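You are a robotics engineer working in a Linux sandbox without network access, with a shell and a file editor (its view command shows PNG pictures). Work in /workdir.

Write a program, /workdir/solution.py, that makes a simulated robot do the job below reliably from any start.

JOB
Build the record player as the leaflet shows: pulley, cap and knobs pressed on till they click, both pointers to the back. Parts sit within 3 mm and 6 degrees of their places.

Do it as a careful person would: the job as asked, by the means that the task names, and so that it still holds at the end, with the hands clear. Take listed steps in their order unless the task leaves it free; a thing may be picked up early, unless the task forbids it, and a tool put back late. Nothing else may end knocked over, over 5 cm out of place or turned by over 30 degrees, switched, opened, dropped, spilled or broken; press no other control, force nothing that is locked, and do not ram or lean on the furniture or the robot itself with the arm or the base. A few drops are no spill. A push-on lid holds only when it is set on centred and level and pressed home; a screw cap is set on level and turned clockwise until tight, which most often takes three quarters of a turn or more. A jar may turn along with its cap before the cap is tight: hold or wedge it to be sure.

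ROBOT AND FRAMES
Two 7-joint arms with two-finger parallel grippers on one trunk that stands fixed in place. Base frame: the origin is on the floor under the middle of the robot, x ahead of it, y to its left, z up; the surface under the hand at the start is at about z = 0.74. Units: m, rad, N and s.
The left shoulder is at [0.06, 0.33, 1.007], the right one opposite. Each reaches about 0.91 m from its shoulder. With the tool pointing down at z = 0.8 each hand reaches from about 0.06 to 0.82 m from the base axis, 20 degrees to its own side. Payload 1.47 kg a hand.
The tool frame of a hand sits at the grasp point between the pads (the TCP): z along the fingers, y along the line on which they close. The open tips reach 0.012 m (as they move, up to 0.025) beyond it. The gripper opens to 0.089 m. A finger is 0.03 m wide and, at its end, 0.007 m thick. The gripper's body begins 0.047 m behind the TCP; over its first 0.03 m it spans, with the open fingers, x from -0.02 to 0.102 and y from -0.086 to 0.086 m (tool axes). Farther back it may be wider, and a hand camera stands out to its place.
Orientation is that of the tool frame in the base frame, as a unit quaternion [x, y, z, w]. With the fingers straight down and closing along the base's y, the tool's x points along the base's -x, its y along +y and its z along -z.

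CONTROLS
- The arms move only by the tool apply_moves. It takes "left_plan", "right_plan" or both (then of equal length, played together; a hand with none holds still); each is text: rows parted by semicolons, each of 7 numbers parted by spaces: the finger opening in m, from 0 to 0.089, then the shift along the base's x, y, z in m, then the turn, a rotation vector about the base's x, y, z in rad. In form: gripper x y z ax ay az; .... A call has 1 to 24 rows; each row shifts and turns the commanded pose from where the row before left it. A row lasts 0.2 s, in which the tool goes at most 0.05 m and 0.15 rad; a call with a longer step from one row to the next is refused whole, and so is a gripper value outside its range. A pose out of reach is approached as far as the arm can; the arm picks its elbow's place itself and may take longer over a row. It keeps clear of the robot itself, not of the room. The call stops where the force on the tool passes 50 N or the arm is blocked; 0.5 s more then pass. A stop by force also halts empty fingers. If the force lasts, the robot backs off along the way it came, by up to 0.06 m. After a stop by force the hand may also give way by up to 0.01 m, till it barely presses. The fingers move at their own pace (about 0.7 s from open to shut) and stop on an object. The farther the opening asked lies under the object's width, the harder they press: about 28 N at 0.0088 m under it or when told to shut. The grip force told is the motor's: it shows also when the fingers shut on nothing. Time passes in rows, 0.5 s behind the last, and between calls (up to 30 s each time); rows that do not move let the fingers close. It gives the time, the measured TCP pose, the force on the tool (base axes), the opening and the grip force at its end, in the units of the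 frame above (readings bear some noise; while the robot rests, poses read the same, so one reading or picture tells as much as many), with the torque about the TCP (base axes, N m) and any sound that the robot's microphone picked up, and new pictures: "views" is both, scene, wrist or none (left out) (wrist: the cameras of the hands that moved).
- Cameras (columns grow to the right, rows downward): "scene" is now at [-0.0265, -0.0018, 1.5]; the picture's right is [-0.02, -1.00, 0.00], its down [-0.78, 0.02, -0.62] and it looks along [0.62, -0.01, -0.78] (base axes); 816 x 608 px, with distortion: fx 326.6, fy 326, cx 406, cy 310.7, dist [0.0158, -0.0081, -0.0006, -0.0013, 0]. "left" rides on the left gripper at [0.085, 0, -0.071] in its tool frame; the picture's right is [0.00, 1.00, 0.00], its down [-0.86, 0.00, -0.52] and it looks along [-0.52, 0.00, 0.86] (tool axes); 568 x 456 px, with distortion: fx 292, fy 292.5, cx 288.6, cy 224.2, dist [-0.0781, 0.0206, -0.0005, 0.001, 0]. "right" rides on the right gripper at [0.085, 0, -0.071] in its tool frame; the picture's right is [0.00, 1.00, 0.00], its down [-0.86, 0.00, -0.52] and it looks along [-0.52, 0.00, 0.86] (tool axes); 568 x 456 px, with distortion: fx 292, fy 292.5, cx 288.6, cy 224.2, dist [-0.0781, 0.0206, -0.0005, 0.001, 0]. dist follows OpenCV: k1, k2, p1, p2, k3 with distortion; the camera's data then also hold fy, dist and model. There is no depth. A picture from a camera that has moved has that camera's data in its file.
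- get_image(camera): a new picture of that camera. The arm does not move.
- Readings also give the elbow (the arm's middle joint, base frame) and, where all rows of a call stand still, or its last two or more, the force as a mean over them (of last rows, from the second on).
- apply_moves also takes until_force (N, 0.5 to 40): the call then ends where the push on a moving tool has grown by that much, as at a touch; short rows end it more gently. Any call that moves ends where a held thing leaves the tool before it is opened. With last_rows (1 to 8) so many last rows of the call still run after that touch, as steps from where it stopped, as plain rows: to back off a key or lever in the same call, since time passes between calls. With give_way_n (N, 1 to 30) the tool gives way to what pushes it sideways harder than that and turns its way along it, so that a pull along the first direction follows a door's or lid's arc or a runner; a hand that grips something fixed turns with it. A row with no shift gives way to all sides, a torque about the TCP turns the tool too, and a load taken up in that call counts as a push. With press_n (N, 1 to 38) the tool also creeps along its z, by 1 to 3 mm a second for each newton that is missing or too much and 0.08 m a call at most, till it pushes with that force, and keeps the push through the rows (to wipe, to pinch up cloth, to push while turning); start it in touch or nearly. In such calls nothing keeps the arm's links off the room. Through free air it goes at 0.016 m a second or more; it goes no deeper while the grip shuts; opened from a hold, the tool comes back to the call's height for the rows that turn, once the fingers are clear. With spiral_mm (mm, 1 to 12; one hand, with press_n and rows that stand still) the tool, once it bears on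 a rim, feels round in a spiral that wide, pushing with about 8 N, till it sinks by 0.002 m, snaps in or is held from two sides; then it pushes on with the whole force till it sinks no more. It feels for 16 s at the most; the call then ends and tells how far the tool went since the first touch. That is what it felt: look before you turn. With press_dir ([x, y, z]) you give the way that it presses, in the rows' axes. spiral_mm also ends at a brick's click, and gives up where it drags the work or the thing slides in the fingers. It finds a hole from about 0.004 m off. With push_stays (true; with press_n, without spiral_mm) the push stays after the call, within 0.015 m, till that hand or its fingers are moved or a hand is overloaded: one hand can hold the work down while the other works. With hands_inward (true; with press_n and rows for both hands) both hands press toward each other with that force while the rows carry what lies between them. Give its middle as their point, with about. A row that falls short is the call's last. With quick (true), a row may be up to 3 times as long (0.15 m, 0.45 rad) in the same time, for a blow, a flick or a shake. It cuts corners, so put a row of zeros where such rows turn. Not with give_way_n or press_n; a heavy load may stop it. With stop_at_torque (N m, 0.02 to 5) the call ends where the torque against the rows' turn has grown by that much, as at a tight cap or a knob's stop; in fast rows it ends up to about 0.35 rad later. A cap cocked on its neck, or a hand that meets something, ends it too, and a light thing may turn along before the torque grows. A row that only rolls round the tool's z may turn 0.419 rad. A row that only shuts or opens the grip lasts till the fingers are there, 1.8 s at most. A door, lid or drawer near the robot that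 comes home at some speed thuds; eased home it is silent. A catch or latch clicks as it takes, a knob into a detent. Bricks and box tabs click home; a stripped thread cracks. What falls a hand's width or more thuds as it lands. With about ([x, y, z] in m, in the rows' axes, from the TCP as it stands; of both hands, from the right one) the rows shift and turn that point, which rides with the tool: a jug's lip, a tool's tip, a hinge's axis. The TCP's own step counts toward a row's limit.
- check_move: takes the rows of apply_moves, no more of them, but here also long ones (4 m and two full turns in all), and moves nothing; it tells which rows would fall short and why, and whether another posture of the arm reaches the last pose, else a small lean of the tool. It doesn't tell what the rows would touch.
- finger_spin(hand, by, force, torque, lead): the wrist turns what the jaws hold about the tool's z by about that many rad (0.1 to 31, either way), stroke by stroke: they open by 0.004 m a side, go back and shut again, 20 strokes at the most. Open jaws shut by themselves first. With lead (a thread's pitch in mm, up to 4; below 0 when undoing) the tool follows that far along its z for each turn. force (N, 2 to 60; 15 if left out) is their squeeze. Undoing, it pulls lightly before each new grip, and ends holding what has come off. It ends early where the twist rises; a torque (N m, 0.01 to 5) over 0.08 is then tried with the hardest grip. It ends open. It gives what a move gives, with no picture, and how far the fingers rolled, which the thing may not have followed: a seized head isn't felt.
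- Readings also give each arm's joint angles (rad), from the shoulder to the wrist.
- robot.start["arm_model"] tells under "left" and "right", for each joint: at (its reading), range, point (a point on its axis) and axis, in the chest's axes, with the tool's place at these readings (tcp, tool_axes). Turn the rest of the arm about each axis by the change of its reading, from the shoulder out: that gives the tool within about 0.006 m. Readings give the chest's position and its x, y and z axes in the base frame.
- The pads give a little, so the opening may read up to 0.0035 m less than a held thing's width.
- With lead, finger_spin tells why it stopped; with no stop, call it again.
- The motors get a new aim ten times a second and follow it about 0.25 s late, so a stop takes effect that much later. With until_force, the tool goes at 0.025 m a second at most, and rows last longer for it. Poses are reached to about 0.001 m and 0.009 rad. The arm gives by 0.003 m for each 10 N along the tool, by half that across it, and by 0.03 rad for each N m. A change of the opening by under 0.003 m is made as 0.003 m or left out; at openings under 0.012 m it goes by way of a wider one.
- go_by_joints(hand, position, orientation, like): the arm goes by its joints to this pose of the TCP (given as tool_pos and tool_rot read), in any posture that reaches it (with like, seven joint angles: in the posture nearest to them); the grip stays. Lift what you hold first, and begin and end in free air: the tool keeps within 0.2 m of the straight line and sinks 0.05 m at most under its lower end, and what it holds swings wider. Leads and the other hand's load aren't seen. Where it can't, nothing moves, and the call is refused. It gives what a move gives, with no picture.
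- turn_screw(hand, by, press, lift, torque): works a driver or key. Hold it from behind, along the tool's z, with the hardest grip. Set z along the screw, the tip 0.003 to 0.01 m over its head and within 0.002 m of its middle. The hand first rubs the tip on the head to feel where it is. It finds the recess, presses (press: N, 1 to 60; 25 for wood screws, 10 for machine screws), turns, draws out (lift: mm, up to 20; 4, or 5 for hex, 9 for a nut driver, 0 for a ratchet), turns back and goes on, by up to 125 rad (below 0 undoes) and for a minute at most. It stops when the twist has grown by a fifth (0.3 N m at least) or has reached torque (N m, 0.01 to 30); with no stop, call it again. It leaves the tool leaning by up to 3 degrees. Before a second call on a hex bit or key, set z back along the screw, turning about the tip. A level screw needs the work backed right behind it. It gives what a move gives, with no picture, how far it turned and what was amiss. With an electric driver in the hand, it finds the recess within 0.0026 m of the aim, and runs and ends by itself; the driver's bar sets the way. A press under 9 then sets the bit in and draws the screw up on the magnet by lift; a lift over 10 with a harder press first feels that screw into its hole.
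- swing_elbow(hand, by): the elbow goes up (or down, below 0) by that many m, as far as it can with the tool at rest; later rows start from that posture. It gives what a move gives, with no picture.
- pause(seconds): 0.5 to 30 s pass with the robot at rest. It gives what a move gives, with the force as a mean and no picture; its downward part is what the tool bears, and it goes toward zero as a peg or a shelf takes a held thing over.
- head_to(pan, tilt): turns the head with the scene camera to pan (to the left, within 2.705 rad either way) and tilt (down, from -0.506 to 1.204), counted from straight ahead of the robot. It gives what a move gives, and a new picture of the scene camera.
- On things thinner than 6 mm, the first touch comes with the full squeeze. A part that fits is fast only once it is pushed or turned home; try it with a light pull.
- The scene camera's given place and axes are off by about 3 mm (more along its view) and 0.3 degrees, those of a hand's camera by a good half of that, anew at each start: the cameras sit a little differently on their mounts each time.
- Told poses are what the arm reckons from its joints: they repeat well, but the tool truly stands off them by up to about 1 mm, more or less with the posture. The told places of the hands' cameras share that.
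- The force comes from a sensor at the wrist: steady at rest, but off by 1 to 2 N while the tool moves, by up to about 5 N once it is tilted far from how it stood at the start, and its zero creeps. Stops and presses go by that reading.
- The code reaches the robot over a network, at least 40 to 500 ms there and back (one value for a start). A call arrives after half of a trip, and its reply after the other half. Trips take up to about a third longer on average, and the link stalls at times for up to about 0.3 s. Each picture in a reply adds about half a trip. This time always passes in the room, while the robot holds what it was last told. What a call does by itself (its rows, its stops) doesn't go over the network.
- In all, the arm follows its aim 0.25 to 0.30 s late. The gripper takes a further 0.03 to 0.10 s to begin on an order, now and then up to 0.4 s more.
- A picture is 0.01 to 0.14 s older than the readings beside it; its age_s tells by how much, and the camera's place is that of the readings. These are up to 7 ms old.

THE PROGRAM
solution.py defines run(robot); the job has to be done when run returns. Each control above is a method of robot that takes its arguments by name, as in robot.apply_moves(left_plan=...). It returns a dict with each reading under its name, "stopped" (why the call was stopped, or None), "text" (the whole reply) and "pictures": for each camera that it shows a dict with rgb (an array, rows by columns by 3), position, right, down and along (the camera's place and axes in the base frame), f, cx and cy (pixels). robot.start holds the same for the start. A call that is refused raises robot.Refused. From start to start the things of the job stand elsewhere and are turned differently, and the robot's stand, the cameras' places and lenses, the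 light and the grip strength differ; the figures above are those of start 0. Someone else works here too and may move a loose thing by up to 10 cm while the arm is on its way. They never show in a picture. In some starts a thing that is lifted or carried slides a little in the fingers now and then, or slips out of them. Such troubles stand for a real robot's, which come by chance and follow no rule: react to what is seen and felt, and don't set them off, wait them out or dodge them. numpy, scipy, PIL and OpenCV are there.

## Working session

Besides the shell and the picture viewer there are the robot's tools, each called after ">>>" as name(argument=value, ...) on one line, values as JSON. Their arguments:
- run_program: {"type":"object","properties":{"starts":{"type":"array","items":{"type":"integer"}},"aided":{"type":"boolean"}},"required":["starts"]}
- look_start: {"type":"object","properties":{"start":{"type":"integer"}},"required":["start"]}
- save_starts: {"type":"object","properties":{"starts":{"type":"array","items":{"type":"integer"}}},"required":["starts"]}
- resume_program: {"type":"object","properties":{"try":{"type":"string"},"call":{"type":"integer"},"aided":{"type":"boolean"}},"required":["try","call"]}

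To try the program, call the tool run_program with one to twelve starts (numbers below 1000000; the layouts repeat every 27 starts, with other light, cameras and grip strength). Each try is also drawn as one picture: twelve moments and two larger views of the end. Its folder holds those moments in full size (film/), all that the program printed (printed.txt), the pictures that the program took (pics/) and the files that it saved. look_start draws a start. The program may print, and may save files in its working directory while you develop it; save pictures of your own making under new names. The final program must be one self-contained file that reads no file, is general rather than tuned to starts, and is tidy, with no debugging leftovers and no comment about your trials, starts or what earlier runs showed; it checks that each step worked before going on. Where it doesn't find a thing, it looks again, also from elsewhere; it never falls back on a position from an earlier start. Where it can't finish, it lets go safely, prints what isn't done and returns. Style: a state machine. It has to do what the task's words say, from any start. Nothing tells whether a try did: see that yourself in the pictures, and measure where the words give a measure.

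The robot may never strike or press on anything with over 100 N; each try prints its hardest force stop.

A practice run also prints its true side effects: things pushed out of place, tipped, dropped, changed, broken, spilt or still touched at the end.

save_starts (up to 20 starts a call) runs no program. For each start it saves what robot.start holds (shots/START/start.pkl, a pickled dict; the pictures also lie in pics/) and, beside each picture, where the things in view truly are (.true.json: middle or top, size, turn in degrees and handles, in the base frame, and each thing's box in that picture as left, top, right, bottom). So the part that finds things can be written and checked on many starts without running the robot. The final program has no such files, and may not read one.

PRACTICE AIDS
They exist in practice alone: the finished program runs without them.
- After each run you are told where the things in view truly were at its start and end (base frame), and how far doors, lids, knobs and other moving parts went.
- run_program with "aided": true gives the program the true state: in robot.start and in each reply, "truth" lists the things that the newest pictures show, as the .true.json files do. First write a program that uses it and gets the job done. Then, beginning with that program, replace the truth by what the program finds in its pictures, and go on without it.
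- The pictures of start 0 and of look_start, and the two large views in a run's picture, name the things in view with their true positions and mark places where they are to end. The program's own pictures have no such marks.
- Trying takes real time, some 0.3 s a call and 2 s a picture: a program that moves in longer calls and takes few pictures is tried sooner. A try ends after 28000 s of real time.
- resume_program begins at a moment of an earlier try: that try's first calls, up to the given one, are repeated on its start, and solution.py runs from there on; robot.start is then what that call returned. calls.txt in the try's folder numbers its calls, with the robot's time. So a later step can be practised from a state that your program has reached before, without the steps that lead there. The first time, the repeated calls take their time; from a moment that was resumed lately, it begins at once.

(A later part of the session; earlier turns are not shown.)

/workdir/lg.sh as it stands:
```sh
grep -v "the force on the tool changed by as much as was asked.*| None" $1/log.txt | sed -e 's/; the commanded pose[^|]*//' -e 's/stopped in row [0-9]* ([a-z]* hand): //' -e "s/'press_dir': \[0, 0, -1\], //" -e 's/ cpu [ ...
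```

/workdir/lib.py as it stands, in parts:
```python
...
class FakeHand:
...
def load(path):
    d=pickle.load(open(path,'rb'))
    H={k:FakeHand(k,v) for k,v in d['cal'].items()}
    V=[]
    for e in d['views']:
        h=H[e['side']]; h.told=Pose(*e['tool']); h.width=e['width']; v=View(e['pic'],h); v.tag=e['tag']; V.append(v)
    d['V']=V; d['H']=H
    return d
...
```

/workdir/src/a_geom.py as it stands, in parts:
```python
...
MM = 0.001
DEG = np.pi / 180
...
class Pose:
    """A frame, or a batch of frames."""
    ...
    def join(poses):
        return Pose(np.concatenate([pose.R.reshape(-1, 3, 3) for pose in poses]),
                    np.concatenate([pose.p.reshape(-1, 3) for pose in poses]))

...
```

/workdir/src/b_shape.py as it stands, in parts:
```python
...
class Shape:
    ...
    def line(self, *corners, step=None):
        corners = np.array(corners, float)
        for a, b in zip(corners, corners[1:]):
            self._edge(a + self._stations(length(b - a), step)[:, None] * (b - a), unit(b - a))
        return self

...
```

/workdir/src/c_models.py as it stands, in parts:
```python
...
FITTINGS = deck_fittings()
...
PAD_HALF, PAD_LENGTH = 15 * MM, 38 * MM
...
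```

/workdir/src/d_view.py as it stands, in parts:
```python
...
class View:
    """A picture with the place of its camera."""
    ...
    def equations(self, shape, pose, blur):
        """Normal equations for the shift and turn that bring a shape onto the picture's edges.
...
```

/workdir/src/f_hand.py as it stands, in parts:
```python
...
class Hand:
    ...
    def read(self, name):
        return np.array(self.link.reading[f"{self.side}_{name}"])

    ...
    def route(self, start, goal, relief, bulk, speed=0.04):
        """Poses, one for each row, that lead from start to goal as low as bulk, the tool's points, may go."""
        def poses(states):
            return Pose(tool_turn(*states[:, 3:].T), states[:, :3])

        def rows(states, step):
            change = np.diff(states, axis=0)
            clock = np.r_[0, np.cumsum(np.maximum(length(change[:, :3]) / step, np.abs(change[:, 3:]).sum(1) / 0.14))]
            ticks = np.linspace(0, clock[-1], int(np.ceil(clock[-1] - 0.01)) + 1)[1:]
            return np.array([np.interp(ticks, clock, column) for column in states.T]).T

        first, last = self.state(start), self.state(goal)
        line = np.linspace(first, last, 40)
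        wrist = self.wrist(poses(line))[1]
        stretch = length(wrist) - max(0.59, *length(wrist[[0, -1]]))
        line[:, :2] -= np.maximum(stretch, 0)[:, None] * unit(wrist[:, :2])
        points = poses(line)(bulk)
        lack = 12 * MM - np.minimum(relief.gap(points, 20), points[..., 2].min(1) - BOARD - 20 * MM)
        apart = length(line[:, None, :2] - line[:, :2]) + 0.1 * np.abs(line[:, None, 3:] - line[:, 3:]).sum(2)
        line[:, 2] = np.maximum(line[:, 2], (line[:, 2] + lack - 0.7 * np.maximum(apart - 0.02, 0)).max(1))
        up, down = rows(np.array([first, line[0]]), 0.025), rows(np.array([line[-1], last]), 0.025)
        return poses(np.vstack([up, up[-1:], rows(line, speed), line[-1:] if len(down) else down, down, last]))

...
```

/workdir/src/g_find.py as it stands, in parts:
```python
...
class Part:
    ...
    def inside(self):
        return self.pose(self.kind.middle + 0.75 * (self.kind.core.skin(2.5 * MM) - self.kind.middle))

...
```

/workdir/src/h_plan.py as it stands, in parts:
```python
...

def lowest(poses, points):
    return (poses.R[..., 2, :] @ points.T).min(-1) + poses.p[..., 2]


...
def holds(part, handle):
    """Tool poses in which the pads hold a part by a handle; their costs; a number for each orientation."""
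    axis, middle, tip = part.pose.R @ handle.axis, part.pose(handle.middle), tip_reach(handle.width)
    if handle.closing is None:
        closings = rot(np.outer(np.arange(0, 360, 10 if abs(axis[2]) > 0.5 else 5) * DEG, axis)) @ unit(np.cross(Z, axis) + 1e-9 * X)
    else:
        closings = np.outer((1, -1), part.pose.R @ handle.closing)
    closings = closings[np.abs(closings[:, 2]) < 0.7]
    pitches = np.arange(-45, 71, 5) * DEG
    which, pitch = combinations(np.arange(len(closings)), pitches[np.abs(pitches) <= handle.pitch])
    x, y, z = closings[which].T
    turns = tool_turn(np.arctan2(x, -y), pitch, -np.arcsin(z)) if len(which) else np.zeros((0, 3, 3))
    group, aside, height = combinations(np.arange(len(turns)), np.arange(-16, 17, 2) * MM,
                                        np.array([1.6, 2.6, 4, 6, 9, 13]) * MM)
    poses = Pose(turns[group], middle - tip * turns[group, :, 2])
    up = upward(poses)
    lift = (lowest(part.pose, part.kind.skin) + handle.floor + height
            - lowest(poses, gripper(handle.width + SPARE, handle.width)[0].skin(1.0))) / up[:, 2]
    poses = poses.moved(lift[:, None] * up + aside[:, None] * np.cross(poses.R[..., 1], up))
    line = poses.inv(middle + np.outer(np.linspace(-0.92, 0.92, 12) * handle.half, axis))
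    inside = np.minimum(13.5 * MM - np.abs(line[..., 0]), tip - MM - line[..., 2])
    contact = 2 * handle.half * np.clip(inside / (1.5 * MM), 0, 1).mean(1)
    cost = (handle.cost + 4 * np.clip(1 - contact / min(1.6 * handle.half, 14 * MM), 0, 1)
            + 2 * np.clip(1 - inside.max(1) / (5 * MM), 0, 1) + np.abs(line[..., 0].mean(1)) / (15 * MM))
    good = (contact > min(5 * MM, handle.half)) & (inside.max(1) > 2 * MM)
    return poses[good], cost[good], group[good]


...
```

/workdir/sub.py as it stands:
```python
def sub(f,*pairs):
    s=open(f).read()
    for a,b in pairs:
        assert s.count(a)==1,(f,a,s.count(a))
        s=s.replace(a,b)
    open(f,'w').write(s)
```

```bash
cd /workdir; python3 - <<'E'
from sub import sub
s=open('src/h_plan.py').read()
a=s.index('    inside = np.minimum(13.5'); b=s.index('    return poses[good], cost[good], group[good]')
s=s[:a]+'''    inside = np.minimum(PAD_HALF - MM - np.abs(line[..., 0]), tip - 0.5 * MM - line[..., 2])
    contact, depth = 2 * handle.half * np.clip(inside / (1.5 * MM), 0, 1).mean(1), inside.max(1)
    cost = (handle.cost + np.abs(line[..., 0].mean(1)) / (15 * MM)
            + 4 * lack(contact, min(1.6 * handle.half, 14 * MM)) + 12 * lack(contact, 5.5 * MM)
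            + 2 * lack(depth, 5.5 * MM) + 12 * lack(depth, 2.8 * MM))
    good = (contact > 3.5 * MM) & (depth > 1.8 * MM)
'''+s[b:]
s=s.replace('''def lowest(''','''def lack(value, enough):
    return np.clip(1 - value / enough, 0, 1)


def lowest(''')
open('src/h_plan.py','w').write(s)
sub('src/f_hand.py',("        lack = 12","        short = 12"),("line[:, 2] + lack -","line[:, 2] + short -"))
E
(OMP_NUM_THREADS=1 python3 t17.py 0 > v/p0.txt 2>&1 &  OMP_NUM_THREADS=1 python3 t17.py 1 > v/p1.txt 2>&1; wait); cat v/p0.txt v/p1.txt | grep -E "NONE|t90|^(110|116|117|120) " | cut -c1-260
```

```text
110 15s pul90 L>t90:0/0(44) L-5/85(11) | idl0 R25/25(11) | cap0 R25/25(12) | pla0 L10/10(3) | pic1 R20/22(4) | cou0 R30/30(6) | spe0 L0/0(1) | vol90 R>t8:-10/72(17) L0/0(1)
116 12s pul90 R>t8:0/82(17) L0/0(1) | idl0 L0/0(4) | cap0 L20/20(12) | pla0 L0/0(0) | pic1 R-20/-22(6) | cou0 L15/15(3) | spe0 L0/0(3) | vol0 L0/0(1)
129 10s pul90 L>t90:0/0(44) L-5/85(16) | idl28 L30/1(6) | cap0 L20/20(11) | pla0 L5/5(2) | pic84 R>t28:5/5r0/-56(39) R10/10(10) | cou0 R25/25(5) | spe0 L10/10(3) | vol0 L0/0(3)
115 15s pul89 L>t90:70/70(61) L>t8:0/82(17) L0/0(1) | idl0 L0/0(3) | cap0 L0/0(5) | pla0 L0/0(0) | pic2 R-5/-7(3) | cou0 R0/0(1) | spe0 R0/0(1) | vol0 R0/0(1)
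117 11s pul89 L-5/85(17) | idl0 R20/20(10) | cap0 L15/15(11) | pla0 L5/5(2) | pic2 R20/17(6) | cou0 R25/25(5) | spe0 L5/5(1) | vol90 R65/-25(18)
120 13s pul89 L>t8:0/82(19) L0/0(1) | idl0 L0/0(2) | cap89 R>t16:10/84(24) L0/0(5) | pla0 L0/0(0) | pic2 L10/7(1) | cou0 L0/0(1) | spe0 L0/0(1) | vol0 L0/0(2)
```

```bash
cd /workdir; cat src/*.py dev_log.py > solution.py
```

```text
(no output)
```

>>> run_program(starts=[135,136,137,138,139,140,141,142,143,144,145,146], aided=true)

```text
start 135: the program ran to its end; ended at 606 s after 407 calls; force stops 0; side effects: none; picture: runs/022_start135/film.png
truly, at the start (base frame, m): idler wheel middle [0.417, -0.118, 0.752], turned -177.0 degrees; platter middle [0.674, 0.316, 0.77], turned 45.0 degrees; pickup arm middle [0.583, -0.359, 0.757], turned -49.0 degrees; counterweight middle [0.707, -0.384, 0.747], turned 171.0 degrees; motor pulley middle [0.442, 0.131, 0.757], turned 86.0 degrees; idler cap middle [0.471, 0.07, 0.756], turned 110.0 degrees; pointer knob middle [0.436, -0.024, 0.76], turned -15.0 degrees; pointer knob middle [0.472, 0.24, 0.76], turned -86.0 degrees; record player plinth middle [0.627, 0.025, 0.804], turned -90.0 degrees; grey job board middle [0.597, 0.025, 0.759], turned -90.0 degrees
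truly, at the end (base frame, m): platter middle [0.632, 0.06, 0.838], turned 25.0 degrees; pickup arm middle [0.633, -0.079, 0.847], turned -90.0 degrees; counterweight middle [0.723, -0.075, 0.852], turned -89.0 degrees; pointer knob middle [0.541, -0.027, 0.823], turned -92.0 degrees; pointer knob middle [0.541, 0.141, 0.823], turned -91.0 degrees
The record player is built.

start 136: the program did not end by itself; ended at 105 s after 69 calls; force stops 0; side effects: none; picture: runs/022_start136/film.png
truly, at the start (base frame, m): idler wheel middle [0.716, -0.057, 0.755], turned 148.0 degrees; platter middle [0.685, 0.451, 0.77], turned -67.0 degrees; pickup arm middle [0.452, -0.078, 0.761], turned -159.0 degrees; counterweight middle [0.542, -0.144, 0.758], turned -31.0 degrees; motor pulley middle [0.751, -0.314, 0.746], turned 32.0 degrees; idler cap middle [0.703, -0.154, 0.756], turned 162.0 degrees; pointer knob middle [0.547, 0.462, 0.76], turned 166.0 degrees; pointer knob middle [0.414, 0.286, 0.753], turned 103.0 degrees; record player plinth middle [0.627, 0.125, 0.804], turned -90.0 degrees; grey job board middle [0.597, 0.125, 0.759], turned -90.0 degrees
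truly, at the end (base frame, m): idler wheel middle [0.716, -0.057, 0.755], turned 148.0 degrees; pickup arm middle [0.452, -0.078, 0.761], turned -159.0 degrees; counterweight middle [0.542, -0.144, 0.758], turned -31.0 degrees; motor pulley middle [0.751, -0.314, 0.746], turned 32.0 degrees; pointer knob middle [0.414, 0.286, 0.753], turned 103.0 degrees; record player plinth middle [0.627, 0.125, 0.804], turned -90.0 degrees; grey job board middle [0.597, 0.125, 0.759], turned -90.0 degrees

start 137: the program ran to its end; ended at 687 s after 410 calls; force stops 0; side effects: none; picture: runs/022_start137/film.png
truly, at the start (base frame, m): idler wheel middle [0.772, -0.148, 0.755], turned 116.0 degrees; platter middle [0.77, 0.317, 0.77], turned 93.0 degrees; pickup arm middle [0.678, -0.307, 0.754], turned -171.0 degrees; counterweight middle [0.747, -0.298, 0.758], turned 83.0 degrees; motor pulley middle [0.456, -0.072, 0.746], turned 40.0 degrees; idler cap middle [0.66, -0.174, 0.756], turned 179.0 degrees; pointer knob middle [0.496, 0.083, 0.76], turned 134.0 degrees; pointer knob middle [0.458, 0.176, 0.751], turned -96.0 degrees; record player plinth middle [0.677, 0.075, 0.804], turned -90.0 degrees; grey job board middle [0.647, 0.075, 0.759], turned -90.0 degrees
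truly, at the end (base frame, m): platter middle [0.682, 0.11, 0.838], turned 74.0 degrees; pickup arm middle [0.683, -0.029, 0.847], turned -90.0 degrees; counterweight middle [0.772, -0.025, 0.852], turned 133.0 degrees; pointer knob middle [0.591, 0.023, 0.823], turned -90.0 degrees; pointer knob middle [0.591, 0.191, 0.823], turned -91.0 degrees
The record player is built.

start 138: the program ran to its end; ended at 1303 s after 837 calls; force stops 0; side effects: none; picture: runs/022_start138/film.png
truly, at the start (base frame, m): idler wheel middle [0.528, -0.1, 0.755], turned -5.0 degrees; platter middle [0.699, 0.383, 0.77], turned -81.0 degrees; pickup arm middle [0.594, -0.301, 0.761], turned -179.0 degrees; counterweight middle [0.721, -0.4, 0.747], turned 65.0 degrees; motor pulley middle [0.493, -0.154, 0.757], turned -61.0 degrees; idler cap middle [0.67, -0.431, 0.745], turned 133.0 degrees; pointer knob middle [0.689, 0.222, 0.76], turned 60.0 degrees; pointer knob middle [0.542, 0.217, 0.76], turned 25.0 degrees; record player plinth middle [0.677, 0.025, 0.804], turned -90.0 degrees; grey job board middle [0.647, 0.025, 0.759], turned -90.0 degrees
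truly, at the end (base frame, m): platter middle [0.682, 0.061, 0.838], turned -110.0 degrees; pickup arm middle [0.683, -0.079, 0.847], turned -91.0 degrees; counterweight middle [0.772, -0.075, 0.852], turned 145.0 degrees; pointer knob middle [0.591, 0.141, 0.823], turned -85.0 degrees; pointer knob middle [0.591, -0.027, 0.823], turned -89.0 degrees
pulley: it is no longer where it was
pulley: it is no longer where it was
idler wheel: it is no longer where it was
idler wheel: carrying it failed: stopped in row 3 (left hand): the held thing left the tool; the commanded pose is now the measured one
idler wheel: it is no longer where it was
idler wheel: carrying it failed: stopped in row 12 (left hand): the held thing left the tool; the commanded pose is now the measured one
idler wheel: it is no longer where it was
idler wheel: it is no longer where it was
idler wheel: it is no longer where it was
idler wheel: it is no longer where it was
idler wheel: it is no longer where it was
cap: carrying it failed: stopped in row 12 (right hand): the held thing left the tool; the commanded pose is now the measured one
cap: carrying it failed: the arm fell short
cap: carrying it failed: stopped in row 22 (right hand): the held thing left the tool; the commanded pose is now the measured one
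cap: carrying it failed: stopped in row 5 (left hand): the held thing left the tool; the commanded pose is now the measured one
cap: carrying it failed: the arm fell short
cap: it is no longer where it was
speed knob: it is no longer where it was
The record player is built.

start 139: the program ran to its end; ended at 663 s after 390 calls; force stops 0; side effects: none; picture: runs/022_start139/film.png
truly, at the start (base frame, m): idler wheel middle [0.435, -0.225, 0.755], turned -110.0 degrees; platter middle [0.581, 0.314, 0.77], turned -151.0 degrees; pickup arm middle [0.703, -0.358, 0.761], turned -80.0 degrees; counterweight middle [0.679, -0.296, 0.758], turned -130.0 degrees; motor pulley middle [0.51, -0.473, 0.746], turned 20.0 degrees; idler cap middle [0.686, -0.331, 0.756], turned -7.0 degrees; pointer knob middle [0.437, 0.217, 0.76], turned 166.0 degrees; pointer knob middle [0.479, 0.018, 0.76], turned 128.0 degrees; record player plinth middle [0.627, -0.025, 0.804], turned -90.0 degrees; grey job board middle [0.597, -0.025, 0.759], turned -90.0 degrees
truly, at the end (base frame, m): platter middle [0.632, 0.01, 0.838], turned 179.0 degrees; pickup arm middle [0.633, -0.13, 0.847], turned -89.0 degrees; counterweight middle [0.723, -0.124, 0.852], turned -136.0 degrees; pointer knob middle [0.541, -0.077, 0.823], turned -90.0 degrees; pointer knob middle [0.541, 0.091, 0.823], turned -89.0 degrees
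The record player is built.

start 140: the program ran to its end; ended at 705 s after 433 calls; force stops 0; side effects: none; picture: runs/022_start140/film.png
truly, at the start (base frame, m): idler wheel middle [0.689, -0.288, 0.755], turned -63.0 degrees; platter middle [0.66, 0.313, 0.77], turned -152.0 degrees; pickup arm middle [0.76, -0.285, 0.764], turned -86.0 degrees; counterweight middle [0.766, -0.192, 0.758], turned -123.0 degrees; motor pulley middle [0.522, 0.092, 0.757], turned -21.0 degrees; idler cap middle [0.499, -0.246, 0.756], turned -66.0 degrees; pointer knob middle [0.482, 0.241, 0.76], turned 137.0 degrees; pointer knob middle [0.455, 0.006, 0.749], turned -107.0 degrees; record player plinth middle [0.677, -0.025, 0.804], turned -90.0 degrees; grey job board middle [0.647, -0.025, 0.759], turned -90.0 degrees
truly, at the end (base frame, m): platter middle [0.682, 0.01, 0.838], turned -151.0 degrees; pickup arm middle [0.698, -0.091, 0.823], turned -9.0 degrees; counterweight middle [0.766, -0.192, 0.758], turned -123.0 degrees; pointer knob middle [0.482, 0.241, 0.76], turned 137.0 degrees; pointer knob middle [0.455, 0.006, 0.749], turned -107.0 degrees
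pickup arm: tried often enough
Not done: pickup arm, counterweight, speed knob, volume knob

start 141: the program ran to its end; ended at 809 s after 485 calls; force stops 0; side effects: none; picture: runs/022_start141/film.png
truly, at the start (base frame, m): idler wheel middle [0.485, -0.023, 0.755], turned -126.0 degrees; platter middle [0.717, 0.451, 0.77], turned 66.0 degrees; pickup arm middle [0.516, 0.045, 0.761], turned -173.0 degrees; counterweight middle [0.634, -0.182, 0.758], turned -11.0 degrees; motor pulley middle [0.565, -0.197, 0.757], turned -139.0 degrees; idler cap middle [0.525, 0.215, 0.756], turned 80.0 degrees; pointer knob middle [0.458, 0.256, 0.749], turned 164.0 degrees; pointer knob middle [0.499, 0.425, 0.76], turned -38.0 degrees; record player plinth middle [0.677, 0.125, 0.804], turned -90.0 degrees; grey job board middle [0.647, 0.125, 0.759], turned -90.0 degrees
truly, at the end (base frame, m): platter middle [0.682, 0.16, 0.838], turned 42.0 degrees; pickup arm middle [0.683, 0.021, 0.847], turned -91.0 degrees; counterweight middle [0.773, 0.025, 0.852], turned 159.0 degrees; pointer knob middle [0.591, 0.241, 0.823], turned -88.0 degrees; pointer knob middle [0.591, 0.073, 0.823], turned -92.0 degrees
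platter: carrying it failed: stopped in row 5 (left hand): the held thing left the tool; the commanded pose is now the measured one
counterweight: carrying it failed: stopped in row 5 (right hand): the held thing left the tool; the commanded pose is now the measured one
speed knob: carrying it failed: stopped in row 7 (left hand): the held thing left the tool; the commanded pose is now the measured one
The record player is built.

start 142: the program ran to its end; ended at 866 s after 526 calls; force stops 0; side effects: none; picture: runs/022_start142/film.png
truly, at the start (base frame, m): idler wheel middle [0.455, -0.198, 0.755], turned 8.0 degrees; platter middle [0.461, 0.476, 0.77], turned 124.0 degrees; pickup arm middle [0.338, -0.204, 0.761], turned -139.0 degrees; counterweight middle [0.518, -0.141, 0.758], turned -88.0 degrees; motor pulley middle [0.293, 0.124, 0.757], turned 117.0 degrees; idler cap middle [0.519, -0.075, 0.756], turned 122.0 degrees; pointer knob middle [0.24, 0.061, 0.76], turned 31.0 degrees; pointer knob middle [0.235, 0.204, 0.76], turned 35.0 degrees; record player plinth middle [0.427, 0.125, 0.804], turned -90.0 degrees; grey job board middle [0.397, 0.125, 0.759], turned -90.0 degrees; record player leaflet middle [0.752, 0.106, 0.873], turned -86.0 degrees
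truly, at the end (base frame, m): platter middle [0.432, 0.16, 0.838], turned 74.0 degrees; pickup arm middle [0.433, 0.02, 0.847], turned -90.0 degrees; counterweight middle [0.522, 0.025, 0.852], turned -104.0 degrees; pointer knob middle [0.341, 0.241, 0.823], turned -89.0 degrees; pointer knob middle [0.341, 0.073, 0.823], turned -92.0 degrees; valve carton middle [0.462, -0.808, 0.752], turned -10.0 degrees
idler wheel: carrying it failed: stopped in row 11 (left hand): the held thing left the tool; the commanded pose is now the measured one
cap: carrying it failed: stopped in row 7 (right hand): the held thing left the tool; the commanded pose is now the measured one
The record player is built.

start 143: the program ran to its end; ended at 654 s after 369 calls; force stops 0; side effects: none; picture: runs/022_start143/film.png
truly, at the start (base frame, m): idler wheel middle [0.432, -0.043, 0.755], turned -20.0 degrees; platter middle [0.612, 0.488, 0.77], turned 146.0 degrees; pickup arm middle [0.66, -0.234, 0.754], turned 127.0 degrees; counterweight middle [0.615, -0.06, 0.758], turned 18.0 degrees; motor pulley middle [0.539, -0.073, 0.757], turned 21.0 degrees; idler cap middle [0.751, -0.01, 0.756], turned 8.0 degrees; pointer knob middle [0.443, 0.462, 0.76], turned 138.0 degrees; pointer knob middle [0.455, 0.252, 0.76], turned -159.0 degrees; record player plinth middle [0.627, 0.175, 0.804], turned -90.0 degrees
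truly, at the end (base frame, m): platter middle [0.633, 0.21, 0.838], turned 126.0 degrees; pickup arm middle [0.633, 0.07, 0.847], turned -90.0 degrees; counterweight middle [0.722, 0.075, 0.852], turned 38.0 degrees; pointer knob middle [0.541, 0.123, 0.823], turned -92.0 degrees; pointer knob middle [0.541, 0.291, 0.823], turned -89.0 degrees
The record player is built.

start 144: the program ran to its end; ended at 791 s after 452 calls; force stops 0; side effects: none; picture: runs/022_start144/film.png
truly, at the start (base frame, m): idler wheel middle [0.805, -0.417, 0.744], turned -163.0 degrees; platter middle [0.739, 0.336, 0.77], turned -9.0 degrees; pickup arm middle [0.563, -0.299, 0.761], turned 122.0 degrees; counterweight middle [0.52, -0.206, 0.758], turned -74.0 degrees; motor pulley middle [0.486, -0.147, 0.757], turned -124.0 degrees; idler cap middle [0.512, -0.246, 0.756], turned -4.0 degrees; pointer knob middle [0.467, 0.269, 0.751], turned 90.0 degrees; pointer knob middle [0.503, -0.016, 0.76], turned -152.0 degrees; record player plinth middle [0.677, 0.025, 0.804], turned -90.0 degrees; grey job board middle [0.647, 0.025, 0.759], turned -90.0 degrees
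truly, at the end (base frame, m): platter middle [0.682, 0.06, 0.838], turned -31.0 degrees; pickup arm middle [0.683, -0.079, 0.847], turned -90.0 degrees; counterweight middle [0.772, -0.074, 0.852], turned -144.0 degrees; pointer knob middle [0.591, -0.027, 0.823], turned -89.0 degrees; pointer knob middle [0.591, 0.141, 0.823], turned -90.0 degrees
start: the right camera does not make out the deck's fittings
idler wheel: carrying it failed: stopped in row 15 (right hand): the held thing left the tool; the commanded pose is now the measured one
The record player is built.

start 145: the program ran to its end; ended at 564 s after 357 calls; force stops 0; side effects: none; picture: runs/022_start145/film.png
truly, at the start (base frame, m): idler wheel middle [0.423, 0.099, 0.754], turned 32.0 degrees; platter middle [0.719, 0.468, 0.77], turned 92.0 degrees; pickup arm middle [0.626, -0.292, 0.75], turned 82.0 degrees; counterweight middle [0.443, -0.096, 0.758], turned -21.0 degrees; motor pulley middle [0.488, -0.021, 0.757], turned -110.0 degrees; idler cap middle [0.69, -0.095, 0.756], turned -45.0 degrees; pointer knob middle [0.455, 0.49, 0.76], turned 81.0 degrees; pointer knob middle [0.485, 0.081, 0.76], turned 113.0 degrees; record player plinth middle [0.627, 0.125, 0.804], turned -90.0 degrees; grey job board middle [0.597, 0.125, 0.759], turned -90.0 degrees
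truly, at the end (base frame, m): platter middle [0.632, 0.16, 0.838], turned 62.0 degrees; pickup arm middle [0.633, 0.02, 0.847], turned -90.0 degrees; counterweight middle [0.723, 0.025, 0.852], turned 69.0 degrees; pointer knob middle [0.541, 0.073, 0.823], turned -91.0 degrees; pointer knob middle [0.541, 0.241, 0.823], turned -90.0 degrees
The record player is built.

start 146: the program ran to its end; ended at 712 s after 371 calls; force stops 0; side effects: none; picture: runs/022_start146/film.png
truly, at the start (base frame, m): idler wheel middle [0.679, -0.325, 0.744], turned 5.0 degrees; platter middle [0.781, 0.434, 0.77], turned 143.0 degrees; pickup arm middle [0.751, -0.221, 0.757], turned 0.0 degrees; counterweight middle [0.585, -0.103, 0.758], turned -173.0 degrees; motor pulley middle [0.505, -0.054, 0.746], turned -106.0 degrees; idler cap middle [0.536, 0.195, 0.756], turned -143.0 degrees; pointer knob middle [0.513, 0.425, 0.749], turned -48.0 degrees; pointer knob middle [0.601, 0.454, 0.76], turned 140.0 degrees
truly, at the end (base frame, m): platter middle [0.732, 0.16, 0.838], turned 124.0 degrees; pickup arm middle [0.733, 0.02, 0.847], turned -90.0 degrees; counterweight middle [0.821, 0.025, 0.852], turned -174.0 degrees; pointer knob middle [0.641, 0.073, 0.823], turned -90.0 degrees; pointer knob middle [0.641, 0.241, 0.823], turned -90.0 degrees
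The record player is built.
```

```bash
cd /workdir; ls runs/022_start136; cat runs/022_start136/printed.txt | tail; bash lg.sh runs/022_start136 200 | tail -5; tail -3 runs/022_start136/calls.txt; echo; bash lg.sh runs/022_start140 190 | grep -v "check:" | sed -n '/pickup arm/,$p' | head -30
```

```text
calls.txt
film
film.png
joints.txt
log.txt
pics
printed.txt
solution.py
#0 t0 CALIBRATE None -> SURVEY 
67 102.7 s check_move
68 104.7 s apply_moves
69 104.8 s get_image

#228 t376 LOCATE pickup arm -> LOCATE  cpu 13
#246 t406 LOCATE pickup arm -> SURVEY 
#246 t406 SURVEY pickup arm -> LOCATE kno:106(-221.6,30.8) kno:99(-194.9,265.6) cou:37(90.3,-167.4) cpu 32
#290 t458 LOCATE pickup arm -> SURVEY 
#290 t458 SURVEY pickup arm -> LOCATE kno:95(-195.2,265.6) kno:84(-222.3,29.8) cou:51(90.0,-166.9) cou:29(7.7,-128.1) cpu 24
#340 t541 LOCATE pickup arm -> SURVEY 
#340 t541 SURVEY pickup arm -> LOCATE kno:92(-194.7,265.7) kno:91(-221.3,30.4) cou:66(89.9,-166.8) cpu 30
#384 t603 LOCATE pickup arm -> SURVEY 
#384 t603 SURVEY pickup arm -> LOCATE kno:103(-221.9,30.6) kno:94(-194.8,266.0) cou:54(89.4,-167.3) cou:37(9.1,-127.3) cpu 24
#430 t678 LOCATE pickup arm -> SURVEY 
#430 t678 SURVEY pickup arm TROUBLE tried often enough
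#430 t678 RECOVER pickup arm -> END 
END t705 calls 433
```

```bash
cd /workdir; bash lg.sh runs/022_start138 200 | grep -v "check:" | grep -v RECOVER | head -90
```

```text
#0 t0 CALIBRATE None -> SURVEY 
#33 t57 SURVEY pulley -> LOCATE pla:790(21.7,357.4) pic:210(-76.5,-386.6) idl:167(-148.8,-126.0) kno:111(-135.4,191.0) kno:79(11.5,196.2) cou:77(45.2,-425.4) cap:51(-6.3,-456.7) pul:33(-183.8,-179.9) 
#65 t86 LOCATE pulley -> PLAN at (-188.7,-174.3,-53.5) tilt 90.0 yaw 117.4 merit 60 share 0.59 true-off (-0.1,1.7,-3.8) tilt 90 yaw -61.0
#71 t123 PLAN pulley -> PICK right stage w13 take (-62.9,0.0,-0.0) put (-22.9,82.0,-0.0) at (-89.2,0.5,0.9) lean 8 cost 17.9 grasp (-9.0,0.0,-3.8)
#75 t132 PICK pulley TROUBLE it is no longer where it was
#79 t139 LOCATE pulley -> PLAN at (-187.6,-172.6,-53.5) tilt 90.0 yaw -63.2 merit 51 share 0.54 true-off (-0.4,0.5,0.1) tilt 90 yaw -61.0
#85 t144 PLAN pulley -> PICK right stage w13 take (-63.1,0.0,-0.0) put (-23.1,82.0,-0.0) at (-89.2,0.5,0.9) lean 8 cost 17.9 grasp (-9.0,0.0,-3.8)
#87 t144 PICK pulley -> CARRY width 13.1 hover share 0.65 shift (0.3,0.4,0.1)
#93 t156 CARRY pulley -> STAGE width 12.9 true-off (-1.2,0.7,-1.1) tilt 7 yaw 158.0
#96 t163 STAGE pulley -> LOCATE end (0.4,0.6,2.0)
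#99 t167 LOCATE pulley -> PLAN at (-90.9,1.0,0.0) tilt 0.0 yaw 38.7 merit 82 share 0.70 true-off (0.0,0.4,0.6) tilt 0 yaw 158.0
#107 t180 PLAN pulley -> PICK left SEAT w13 take (-33.5,0.0,0.0) put (-13.5,-0.0,0.0) at (5.0,93.0,3.8) lean 0 cost 1.2 grasp (-0.0,-0.0,-6.4)
#111 t190 PICK pulley TROUBLE it is no longer where it was
#115 t197 LOCATE pulley -> PLAN at (-90.2,0.7,-0.0) tilt 0.0 yaw 106.8 merit 36 share 0.40 true-off (-0.7,-0.2,-3.3) tilt 0 yaw 158.0
#121 t201 PLAN pulley -> PICK left SEAT w13 take (-28.0,-0.0,-0.0) put (-18.0,0.0,-0.0) at (5.0,93.0,3.8) lean 0 cost 1.1 grasp (0.0,0.0,-6.4)
#123 t201 PICK pulley -> CARRY width 12.9 hover share 0.64 shift (0.8,-0.4,0.0)
#129 t215 CARRY pulley -> SEAT width 12.9 true-off (-1.2,0.9,-3.1) tilt 1 yaw 163.0
      #134 {'press_n': 10, 'spiral_mm': 4} | it sank and bears again, or is held from two sides| None
#132 t219 SEAT pulley -> CHECK end (-0.0,-1.2,1.8)
#137 t227 CHECK pulley -> PRESS at (4.7,91.5,4.1) tilt 2.6 yaw -0.0 merit 64 share 0.56 true-off (-0.8,-0.2,-2.4) tilt 0 yaw 163.0
      #147 {'press_n': 25, 'press_dir': [0, 0, -1]} | None | snap
#143 t233 PRESS pulley -> CHECK 
#148 t242 CHECK pulley -> LOCATE at (5.0,93.0,3.8) tilt 0.0 yaw 0.0 merit 27 share 0.00 true-off (-0.8,-1.5,-2.1) tilt 0 yaw 163.0
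#148 t242 LOCATE idler wheel -> PLAN at (-143.6,-96.8,-60.0) tilt 0.0 yaw 11.9 merit 163 share 0.80 true-off (-1.2,-0.7,-4.3) tilt 0 yaw -4.0
#154 t249 PLAN idler wheel -> PICK left SEAT w42 take (-168.4,0.0,-0.0) put (-8.4,-0.0,-0.0) at (-24.0,84.7,6.0) lean 0 cost 3.6 grasp (-2.0,0.0,-2.2)
#156 t249 PICK idler wheel TROUBLE it is no longer where it was
#161 t263 LOCATE idler wheel -> PLAN at (-142.9,-97.9,-60.0) tilt 0.0 yaw -24.9 merit 93 share 0.58 true-off (-1.9,0.3,-4.3) tilt 0 yaw -4.0 cpu 8
#168 t272 PLAN idler wheel -> PICK left SEAT w42 take (-164.6,0.0,-0.0) put (-14.6,0.0,-0.0) at (-24.0,84.7,6.0) lean 0 cost 3.7 grasp (-6.0,0.0,-2.2)
#170 t272 PICK idler wheel -> CARRY width 43.7 hover share 0.27 shift (-0.1,-0.2,0.1)
      #178 {} | the held thing left the tool| None
#177 t291 CARRY idler wheel TROUBLE carrying it failed: the held thing left the tool
#181 t296 LOCATE idler wheel -> PLAN at (-144.4,-94.3,-60.0) tilt 0.0 yaw 155.7 merit 171 share 0.84 true-off (-1.4,-0.2,-4.3) tilt 0 yaw -6.0 cpu 8
#187 t303 PLAN idler wheel -> PICK left SEAT w42 take (-175.7,0.0,0.0) put (-15.7,-0.0,0.0) at (-24.0,84.7,6.0) lean 0 cost 3.8 grasp (0.0,-0.0,-2.2)
#189 t303 PICK idler wheel TROUBLE it is no longer where it was
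#194 t321 LOCATE idler wheel -> PLAN at (-144.3,-95.0,-60.0) tilt 0.0 yaw 64.6 merit 103 share 0.61 true-off (-1.5,0.5,-4.3) tilt 0 yaw -6.0 cpu 10
#201 t330 PLAN idler wheel -> PICK left SEAT w42 take (-170.3,0.0,0.0) put (-10.3,0.0,0.0) at (-24.0,84.7,6.0) lean 0 cost 3.7 grasp (-2.0,-0.0,-2.2)
#203 t330 PICK idler wheel -> CARRY width 43.9 hover share 0.30 shift (-0.2,-0.2,0.1)
      #212 {} | the held thing left the tool| None
#210 t353 CARRY idler wheel TROUBLE carrying it failed: the held thing left the tool
#215 t360 LOCATE idler wheel -> PLAN at (-105.0,-31.2,1.7) tilt 20.2 yaw 135.0 merit 75 share 0.67 true-off (0.9,3.5,-4.7) tilt 22 yaw 37.0 cpu 6
#221 t365 PLAN idler wheel -> PICK left SEAT w42 take (-4.5,20.0,-0.0) put (-14.5,-0.2,-0.0) at (-24.0,84.7,6.0) lean 0 cost 5.4 grasp (0.6,-0.0,-1.8)
#223 t365 PICK idler wheel TROUBLE it is no longer where it was
#227 t375 LOCATE idler wheel -> PLAN at (-103.6,-30.8,1.4) tilt 21.2 yaw 135.1 merit 63 share 0.51 true-off (-0.4,3.3,-4.4) tilt 22 yaw 37.0 cpu 7
#233 t381 PLAN idler wheel -> PICK left SEAT w42 take (-0.2,20.0,-0.0) put (-20.2,-1.2,-0.0) at (-24.0,84.7,6.0) lean 0 cost 4.2 grasp (7.2,-0.0,-2.3)
#235 t381 PICK idler wheel TROUBLE it is no longer where it was
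#239 t394 LOCATE idler wheel -> PLAN at (-103.4,-30.9,0.7) tilt 22.0 yaw 135.0 merit 72 share 0.53 true-off (-0.5,3.4,-3.6) tilt 22 yaw 37.0 cpu 7
#245 t399 PLAN idler wheel -> PICK left SEAT w42 take (1.2,15.0,-0.0) put (61.2,-7.0,-0.0) at (-24.0,84.7,6.0) lean 0 cost 6.7 grasp (8.7,-0.0,-1.5)
#247 t399 PICK idler wheel TROUBLE it is no longer where it was
#251 t412 LOCATE idler wheel -> PLAN at (-103.3,-30.8,0.7) tilt 21.7 yaw 135.1 merit 73 share 0.54 true-off (-0.6,3.3,-3.6) tilt 22 yaw 37.0 cpu 7
#257 t417 PLAN idler wheel -> PICK left SEAT w42 take (1.2,15.0,-0.0) put (61.2,-6.7,-0.0) at (-24.0,84.7,6.0) lean 0 cost 6.9 grasp (8.6,-0.0,-1.5)
#259 t417 PICK idler wheel TROUBLE it is no longer where it was
#263 t430 LOCATE idler wheel -> PLAN at (-103.7,-31.0,0.4) tilt 21.7 yaw 135.1 merit 76 share 0.55 true-off (-0.3,3.5,-3.3) tilt 22 yaw 37.0 cpu 7
#269 t435 PLAN idler wheel -> PICK left SEAT w42 take (-8.0,20.0,3.7) put (-18.7,-1.4,0.0) at (-24.0,84.7,6.0) lean 0 cost 7.4 grasp (2.4,-0.0,-0.9)
#271 t435 PICK idler wheel TROUBLE it is no longer where it was
#275 t448 LOCATE idler wheel -> PLAN at (-104.0,-31.2,1.2) tilt 20.9 yaw 149.7 merit 94 share 0.81 true-off (0.0,3.6,-4.1) tilt 22 yaw 37.0 cpu 5
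#281 t454 PLAN idler wheel -> PICK left SEAT w42 take (-21.7,20.0,7.0) put (-12.9,0.3,0.0) at (-24.0,84.7,6.0) lean 0 cost 6.0 grasp (-3.6,-0.0,-1.9)
#283 t454 PICK idler wheel -> CARRY width 42.8 hover share 0.55 shift (0.3,2.3,0.0)
#289 t468 CARRY idler wheel -> SEAT width 42.8 true-off (-2.5,1.0,-4.3) tilt 1 yaw 45.0
      #294 {'press_n': 10, 'spiral_mm': 4} | it sank and bears again, or is held from two sides| None
#292 t472 SEAT idler wheel -> CHECK end (2.0,-1.5,1.0)
#297 t481 CHECK idler wheel -> LOCATE at (-23.6,83.4,5.4) tilt 1.3 yaw -0.0 merit 126 share 0.68 true-off (-1.3,-0.0,-3.7) tilt 0 yaw 45.0
#303 t486 LOCATE cap -> PLAN at (-5.7,-456.8,-71.0) tilt 0.0 yaw 170.6 merit 44 share 0.65 true-off (0.3,0.6,0.8) tilt 0 yaw 133.0
#314 t506 PLAN cap -> PICK right SEAT w14 take (48.0,20.0,-0.0) put (38.0,20.0,-0.0) at (-24.0,84.7,15.2) lean 0 cost 11.3 grasp (-12.0,-0.0,-2.0)
#318 t513 PICK cap -> CARRY width 14.0 hover share 0.64 shift (-0.1,0.1,0.0)
      #326 {} | the held thing left the tool| None
#324 t522 CARRY cap TROUBLE carrying it failed: the held thing left the tool
#329 t530 LOCATE cap -> PLAN at (-21.3,-231.6,-53.0) tilt 90.0 yaw -165.0 merit 28 share 0.53 true-off (0.4,-0.6,0.6) tilt 86 yaw -72.0
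#337 t540 PLAN cap -> PICK right stage w14 take (14.0,0.0,-0.0) put (134.0,-66.0,-0.0) at (-89.3,1.4,2.7) lean 24 cost 20.6 grasp (11.6,-0.0,-4.4)
#341 t548 PICK cap -> CARRY width 14.0 hover share 0.58 shift (0.1,-0.1,-0.0)
#347 t557 CARRY cap TROUBLE carrying it failed: the arm fell short
#355 t573 LOCATE cap -> PLAN at (-22.2,-231.0,-53.0) tilt 90.0 yaw -164.4 merit 32 share 0.56 true-off (0.2,0.9,0.6) tilt 86 yaw -72.0
#361 t578 PLAN cap -> PICK right stage w14 take (14.5,5.0,-0.0) put (174.5,-57.0,-0.0) at (-90.2,0.2,3.1) lean 28 cost 23.1 grasp (12.0,-0.0,-3.1)
#365 t578 PICK cap -> CARRY width 14.0 hover share 0.60 shift (0.2,-0.2,-0.1)
      #373 {} | the held thing left the tool| None
#371 t590 CARRY cap TROUBLE carrying it failed: the held thing left the tool
#376 t600 LOCATE cap -> PLAN at (-78.9,-77.5,0.0) tilt 0.0 yaw 58.6 merit 49 share 0.69 true-off (0.4,-0.1,0.8) tilt 0 yaw 91.0
#384 t612 PLAN cap -> PICK left SEAT w14 take (-38.5,0.0,-0.0) put (-18.5,-0.0,-0.0) at (-24.0,84.7,15.2) lean 0 cost 5.4 grasp (-0.0,0.0,-2.9)
#388 t620 PICK cap -> CARRY width 14.0 hover share 0.75 shift (1.0,-1.5,-0.1)
      #396 {} | the held thing left the tool| None
#394 t631 CARRY cap TROUBLE carrying it failed: the held thing left the tool
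#399 t637 LOCATE cap -> PLAN at (-52.2,-46.9,9.4) tilt 180.0 yaw -62.8 merit 53 share 0.81 true-off (-0.6,1.4,-2.9) tilt 180 yaw -129.0
#405 t642 PLAN cap -> PICK right stage w14 take (-91.8,0.0,-0.0) put (-31.8,74.0,-0.0) at (-91.8,2.4,9.1) lean 106 cost 51.8 grasp (-10.0,-0.0,-2.1)
#409 t650 PICK cap -> CARRY width 13.6 hover share 0.54 shift (-0.1,1.4,0.1)
#415 t660 CARRY cap TROUBLE carrying it failed: the arm fell short
#423 t672 LOCATE cap -> PLAN at (-53.9,-45.3,9.4) tilt 180.0 yaw -62.3 merit 51 share 0.78 true-off (0.3,-0.1,1.0) tilt 180 yaw -130.0
#429 t677 PLAN cap -> PICK left stage w14 take (-92.5,-0.0,-0.0) put (7.5,66.0,-0.0) at (-159.3,-200.6,-50.1) lean 114 cost 54.7 grasp (-10.0,-0.0,-2.1)
#437 t686 PICK cap TROUBLE it is no longer where it was
#441 t694 LOCATE cap -> PLAN at (-53.1,-46.6,9.4) tilt 180.0 yaw -38.9 merit 54 share 0.83 true-off (-0.7,0.1,-2.9) tilt 180 yaw -130.0
#447 t698 PLAN cap -> PICK left stage w14 take (-92.6,-0.0,-0.0) put (7.4,66.0,-0.0) at (-159.3,-200.6,-50.1) lean 114 cost 53.2 grasp (-10.0,-0.0,-2.1)
#449 t698 PICK cap -> CARRY width 13.6 hover share 0.72 shift (-0.7,-1.0,-0.1)
```

```bash
cd /workdir; cat > lib2.py <<'E'
from lib import *
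def load2(run):
    path=glob.glob('/workdir/runs/%s/data.pkl'%run)[0]
    d=pickle.load(open(path,'rb')); H={k:FakeHand(k,v) for k,v in d['cal'].items()}
    for k in H: H[k].tint=d['tint'][k]
    V=[]
    for e in d['views']:
        h=H[e['side']]; h.told=Pose(*e['tool']); h.width=e['width']; pic=dict(e['pic']); pic['rgb']=cv2.imdecode(pic['rgb'],1)
        v=View(pic,h); v.tag=e['tag']; v.n=e['n']; v.name=e['name']; v.truth=e['truth']; v.side=e['side']; V.append(v)
    d['V']=V; d['H']=H
    return d
E
cat > t20.py <<'E'
from lib2 import *
for f in sorted(glob.glob('runs/%s*/data.pkl'%sys.argv[1])):
    d=load2(f.split('/')[1]); out=[]
    for k,h in d['H'].items():
        V=[v for v in d['V'] if v.tag=='calibrate' and v.side==k][-4:]
        T=[v.equations(FITTINGS,Pose(),1) for v in V]
        out.append('%s deck %s yaw %.2f mount %s %s sh %s'%(k[0],(h.deck.p*1e3).round(1),h.deck.yaw/DEG,(h.mount[:3]*1e3).round(1),(h.mount[3:]/DEG).round(2),np.round([t[2]/max(t[3],1) for t in T],2)))
    print(f.split('/')[1][9:],'\n    '.join(out))
E
python3 t20.py 022
```

```text
135 l deck [626.5  25.  811. ] yaw -0.10 mount [-0.4  0.3  0. ] [-0.12  0.06 -0.11] sh [0.71 0.76 0.76 0.65]
    r deck [627.2  24.9 811.2] yaw -0.12 mount [-0.   0.4  2. ] [-0.08 -0.19 -0.13] sh [0.65 0.56 0.67 0.56]
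137 l deck [677.1  75.  811.1] yaw 0.04 mount [-0.5 -1.2  3. ] [-0.08  0.05  0.08] sh [0.65 0.65 0.66 0.56]
    r deck [677.3  74.8 810.2] yaw -0.23 mount [0.8 0.1 0.2] [0.08 0.   0.15] sh [0.68 0.59 0.65 0.58]
138 l deck [677.8  26.5 814.3] yaw -0.01 mount [ 0.9  1.7 -6.6] [-0.07 -0.27  0.12] sh [0.54 0.3  0.4  0.13]
    r deck [677.8  25.2 810.4] yaw -0.31 mount [-2.6  1.4  3.9] [0.15 0.15 0.34] sh [0.73 0.68 0.69 0.65]
139 l deck [627.2 -24.8 811.9] yaw 0.00 mount [-0.8 -0.8  2.7] [ 0.06 -0.07 -0.04] sh [0.68 0.7  0.77 0.65]
    r deck [627.  -24.8 811.2] yaw 0.17 mount [-0.1  0.9 -1.9] [-0.02 -0.08 -0.09] sh [0.72 0.63 0.68 0.65]
140 l deck [677.5 -24.4 810.8] yaw 0.03 mount [ 0.8 -0.9  0. ] [-0.12  0.11  0.01] sh [0.75 0.73 0.75 0.62]
    r deck [677.1 -23.9 813. ] yaw -0.36 mount [0.6 1.1 0.4] [-0.23 -0.06  0.34] sh [0.74 0.65 0.73 0.64]
141 l deck [676.9 124.9 811.2] yaw -0.08 mount [ 1.1 -2.4 -2. ] [ 0.09 -0.14  0.06] sh [0.68 0.74 0.74 0.62]
    r deck [677.3 125.5 810.7] yaw -0.20 mount [ 0.5  0.1 -0.6] [-0.19 -0.15  0.23] sh [0.66 0.52 0.62 0.56]
142 l deck [426.6 124.6 810.7] yaw -0.06 mount [0.6 1.5 1.4] [-0.11  0.07  0.06] sh [0.72 0.66 0.76 0.67]
    r deck [427.4 125.  811.3] yaw -0.28 mount [0.7 1.4 0.9] [-0.27 -0.15  0.21] sh [0.74 0.66 0.7  0.66]
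143 l deck [627.4 174.8 811.5] yaw -0.26 mount [-1.4 -0.3  2.1] [0.12 0.11 0.29] sh [0.69 0.76 0.75 0.66]
    r deck [627.3 175.1 810.6] yaw -0.26 mount [ 0.  -0.6  0.3] [0.1  0.05 0.36] sh [0.74 0.64 0.71 0.65]
144 l deck [676.1  25.3 811.2] yaw -0.22 mount [ 0.5 -0.7 -1.1] [-0.35  0.12  0.03] sh [0.57 0.35 0.58 0.32]
    r deck [676.8  25.6 810.7] yaw 0.05 mount [ 2.7  1.1 -4.8] [ 0.07  0.04 -0.32] sh [0.75 0.7  0.74 0.68]
145 l deck [626.9 124.9 811.2] yaw 0.11 mount [ 1.  -0.4 -2.2] [-0.05  0.16 -0.05] sh [0.63 0.67 0.7  0.53]
    r deck [626.7 124.9 811. ] yaw 0.03 mount [ 1.6 -0.1  0.2] [-0.2  -0.19 -0.14] sh [0.68 0.56 0.65 0.51]
146 l deck [727.4 125.1 811. ] yaw 0.06 mount [-1.   0.4  0.3] [-0.11  0.01  0.02] sh [0.69 0.69 0.75 0.67]
    r deck [727.3 125.2 811.7] yaw -0.09 mount [ 0.2 -1.3  1. ] [ 0.06 -0.33  0.15] sh [0.69 0.55 0.71 0.52]
```

```bash
cd /workdir; bash lg.sh runs/022_start140 190 | grep -v "check:" | sed -n '2,$p' | sed -n '1p;/platter/,$p' | head -22;  bash lg.sh runs/022_start138 200 | grep -v "check:" | grep -v RECOVER | sed -n '91,$p' | grep -E "TROUBLE|knob" | tail -22
```

```text
#33 t57 SURVEY pulley -> LOCATE pla:908(-17.2,338.0) pic:178(142.4,-249.7) kno:103(-194.9,265.8) kno:90(-222.0,30.3) cou:53(89.8,-165.9) cap:50(-177.0,-221.2) pul:25(-156.9,118.5) cap:16(180
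#200 t338 LOCATE platter -> PLAN at (-17.6,337.8,-60.0) tilt 0.0 yaw 139.6 merit 823 share 0.75 true-off (0.2,-0.4,0.3) tilt 0 yaw -152.0
#206 t344 PLAN platter -> PICK left SEAT w38 take (-27.1,10.0,0.0) put (-27.1,10.0,0.0) at (5.0,35.0,8.0) lean 0 cost 3.1 grasp (-5.6,0.0,8.5)
#208 t344 PICK platter -> CARRY width 37.1 hover share 0.86 shift (-0.0,0.1,0.0)
#214 t356 CARRY platter -> SEAT width 37.1 true-off (-0.6,-0.8,0.5) tilt 0 yaw -152.0
      #219 {'press_n': 10, 'spiral_mm': 4} | it sank and bears again, or is held from two sides| None
#217 t361 SEAT platter -> CHECK end (-1.5,0.5,1.8)
#222 t372 CHECK platter -> LOCATE at (4.8,34.6,8.2) tilt 1.1 yaw -0.0 merit 897 share 0.86 true-off (-0.2,-0.5,0.1) tilt 1 yaw -151.0
#228 t376 LOCATE pickup arm -> LOCATE  cpu 13
#246 t406 LOCATE pickup arm -> SURVEY 
#246 t406 SURVEY pickup arm -> LOCATE kno:106(-221.6,30.8) kno:99(-194.9,265.6) cou:37(90.3,-167.4) cpu 32
#290 t458 LOCATE pickup arm -> SURVEY 
#290 t458 SURVEY pickup arm -> LOCATE kno:95(-195.2,265.6) kno:84(-222.3,29.8) cou:51(90.0,-166.9) cou:29(7.7,-128.1) cpu 24
#340 t541 LOCATE pickup arm -> SURVEY 
#340 t541 SURVEY pickup arm -> LOCATE kno:92(-194.7,265.7) kno:91(-221.3,30.4) cou:66(89.9,-166.8) cpu 30
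#384 t603 LOCATE pickup arm -> SURVEY 
#384 t603 SURVEY pickup arm -> LOCATE kno:103(-221.9,30.6) kno:94(-194.8,266.0) cou:54(89.4,-167.3) cou:37(9.1,-127.3) cpu 24
#430 t678 LOCATE pickup arm -> SURVEY 
#430 t678 SURVEY pickup arm TROUBLE tried often enough
#430 t678 RECOVER pickup arm -> END 
END t705 calls 433
#707 t1124 CARRY speed knob -> SEAT width 22.1 true-off (-0.6,1.5,-3.7) tilt 1 yaw -88.0
#710 t1131 SEAT speed knob -> CHECK end (-0.3,-2.9,1.4)
#715 t1142 CHECK speed knob -> PRESS at (-85.8,114.9,3.4) tilt 0.3 yaw -1.7 merit 57 share 0.55 true-off (-1.0,-0.5,-2.7) tilt 0 yaw -89.0
#721 t1146 PRESS speed knob -> CHECK 
#726 t1155 CHECK speed knob -> LOCATE at (-85.7,114.7,2.4) tilt 0.7 yaw -2.3 merit 46 share 0.51 true-off (-1.0,-0.3,-2.7) tilt 0 yaw -88.0
#732 t1160 LOCATE volume knob -> PLAN at (-134.5,189.7,-60.0) tilt 0.0 yaw 110.7 merit 98 share 0.74 true-off (-1.3,0.8,-3.3) tilt 0 yaw 25.0
#738 t1165 PLAN volume knob -> PICK left SEAT w22 take (-3.3,0.0,0.0) put (-114.1,0.0,0.0) at (-86.0,-52.0,3.0) lean 0 cost 0.7 grasp (-0.0,-0.0,-6.4)
#740 t1165 PICK volume knob -> CARRY width 22.1 hover share 0.58 shift (0.2,1.1,-0.0)
#746 t1176 CARRY volume knob -> SEAT width 22.1 true-off (0.5,1.3,-3.2) tilt 1 yaw -86.0
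#749 t1182 SEAT volume knob -> CHECK end (-1.5,-2.0,1.7)
#754 t1191 CHECK volume knob -> PRESS at (-86.1,-53.7,3.3) tilt 0.7 yaw 5.2 merit 46 share 0.50 true-off (-0.7,0.1,-2.5) tilt 0 yaw -84.0
#760 t1197 PRESS volume knob -> CHECK 
#767 t1212 CHECK volume knob -> PLAN at (-86.2,-52.6,3.3) tilt 0.8 yaw 5.1 merit 72 share 0.62 true-off (-0.3,-0.2,0.3) tilt 0 yaw -84.0
#773 t1219 PLAN volume knob -> PICK right SEAT w22 take (78.3,0.0,-0.6) put (73.2,0.5,0.0) at (-86.0,-52.0,3.0) lean 0 cost 1.0 grasp (4.0,-0.0,-6.3)
#775 t1219 PICK volume knob -> TURN width 22.1 hover share 0.72 shift (0.2,0.2,-0.0)
#782 t1234 TURN volume knob -> CHECK 
#785 t1237 CHECK volume knob -> CHECK at (-86.0,-52.5,3.5) tilt 0.5 yaw 1.2 merit 82 share 0.67 true-off (-0.5,-0.1,0.1) tilt 0 yaw -89.0
#809 t1263 CHECK speed knob -> PLAN at (-85.7,114.7,2.7) tilt 0.9 yaw -3.8 merit 53 share 0.53 true-off (-1.1,-0.3,-3.0) tilt 0 yaw -88.0
#817 t1275 PLAN speed knob -> PICK left SEAT w22 take (-22.4,0.0,-0.6) put (-18.5,-0.7,0.0) at (-86.0,116.0,3.0) lean 0 cost 0.3 grasp (-0.0,-0.0,-6.3)
#819 t1275 PICK speed knob -> TURN width 22.1 hover share 0.64 shift (0.5,0.1,0.0)
#825 t1287 TURN speed knob -> CHECK 
#828 t1290 CHECK speed knob -> END at (-85.9,114.7,2.3) tilt 1.0 yaw -1.7 merit 52 share 0.53 true-off (-0.9,-0.4,-2.6) tilt 0 yaw -85.0
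```

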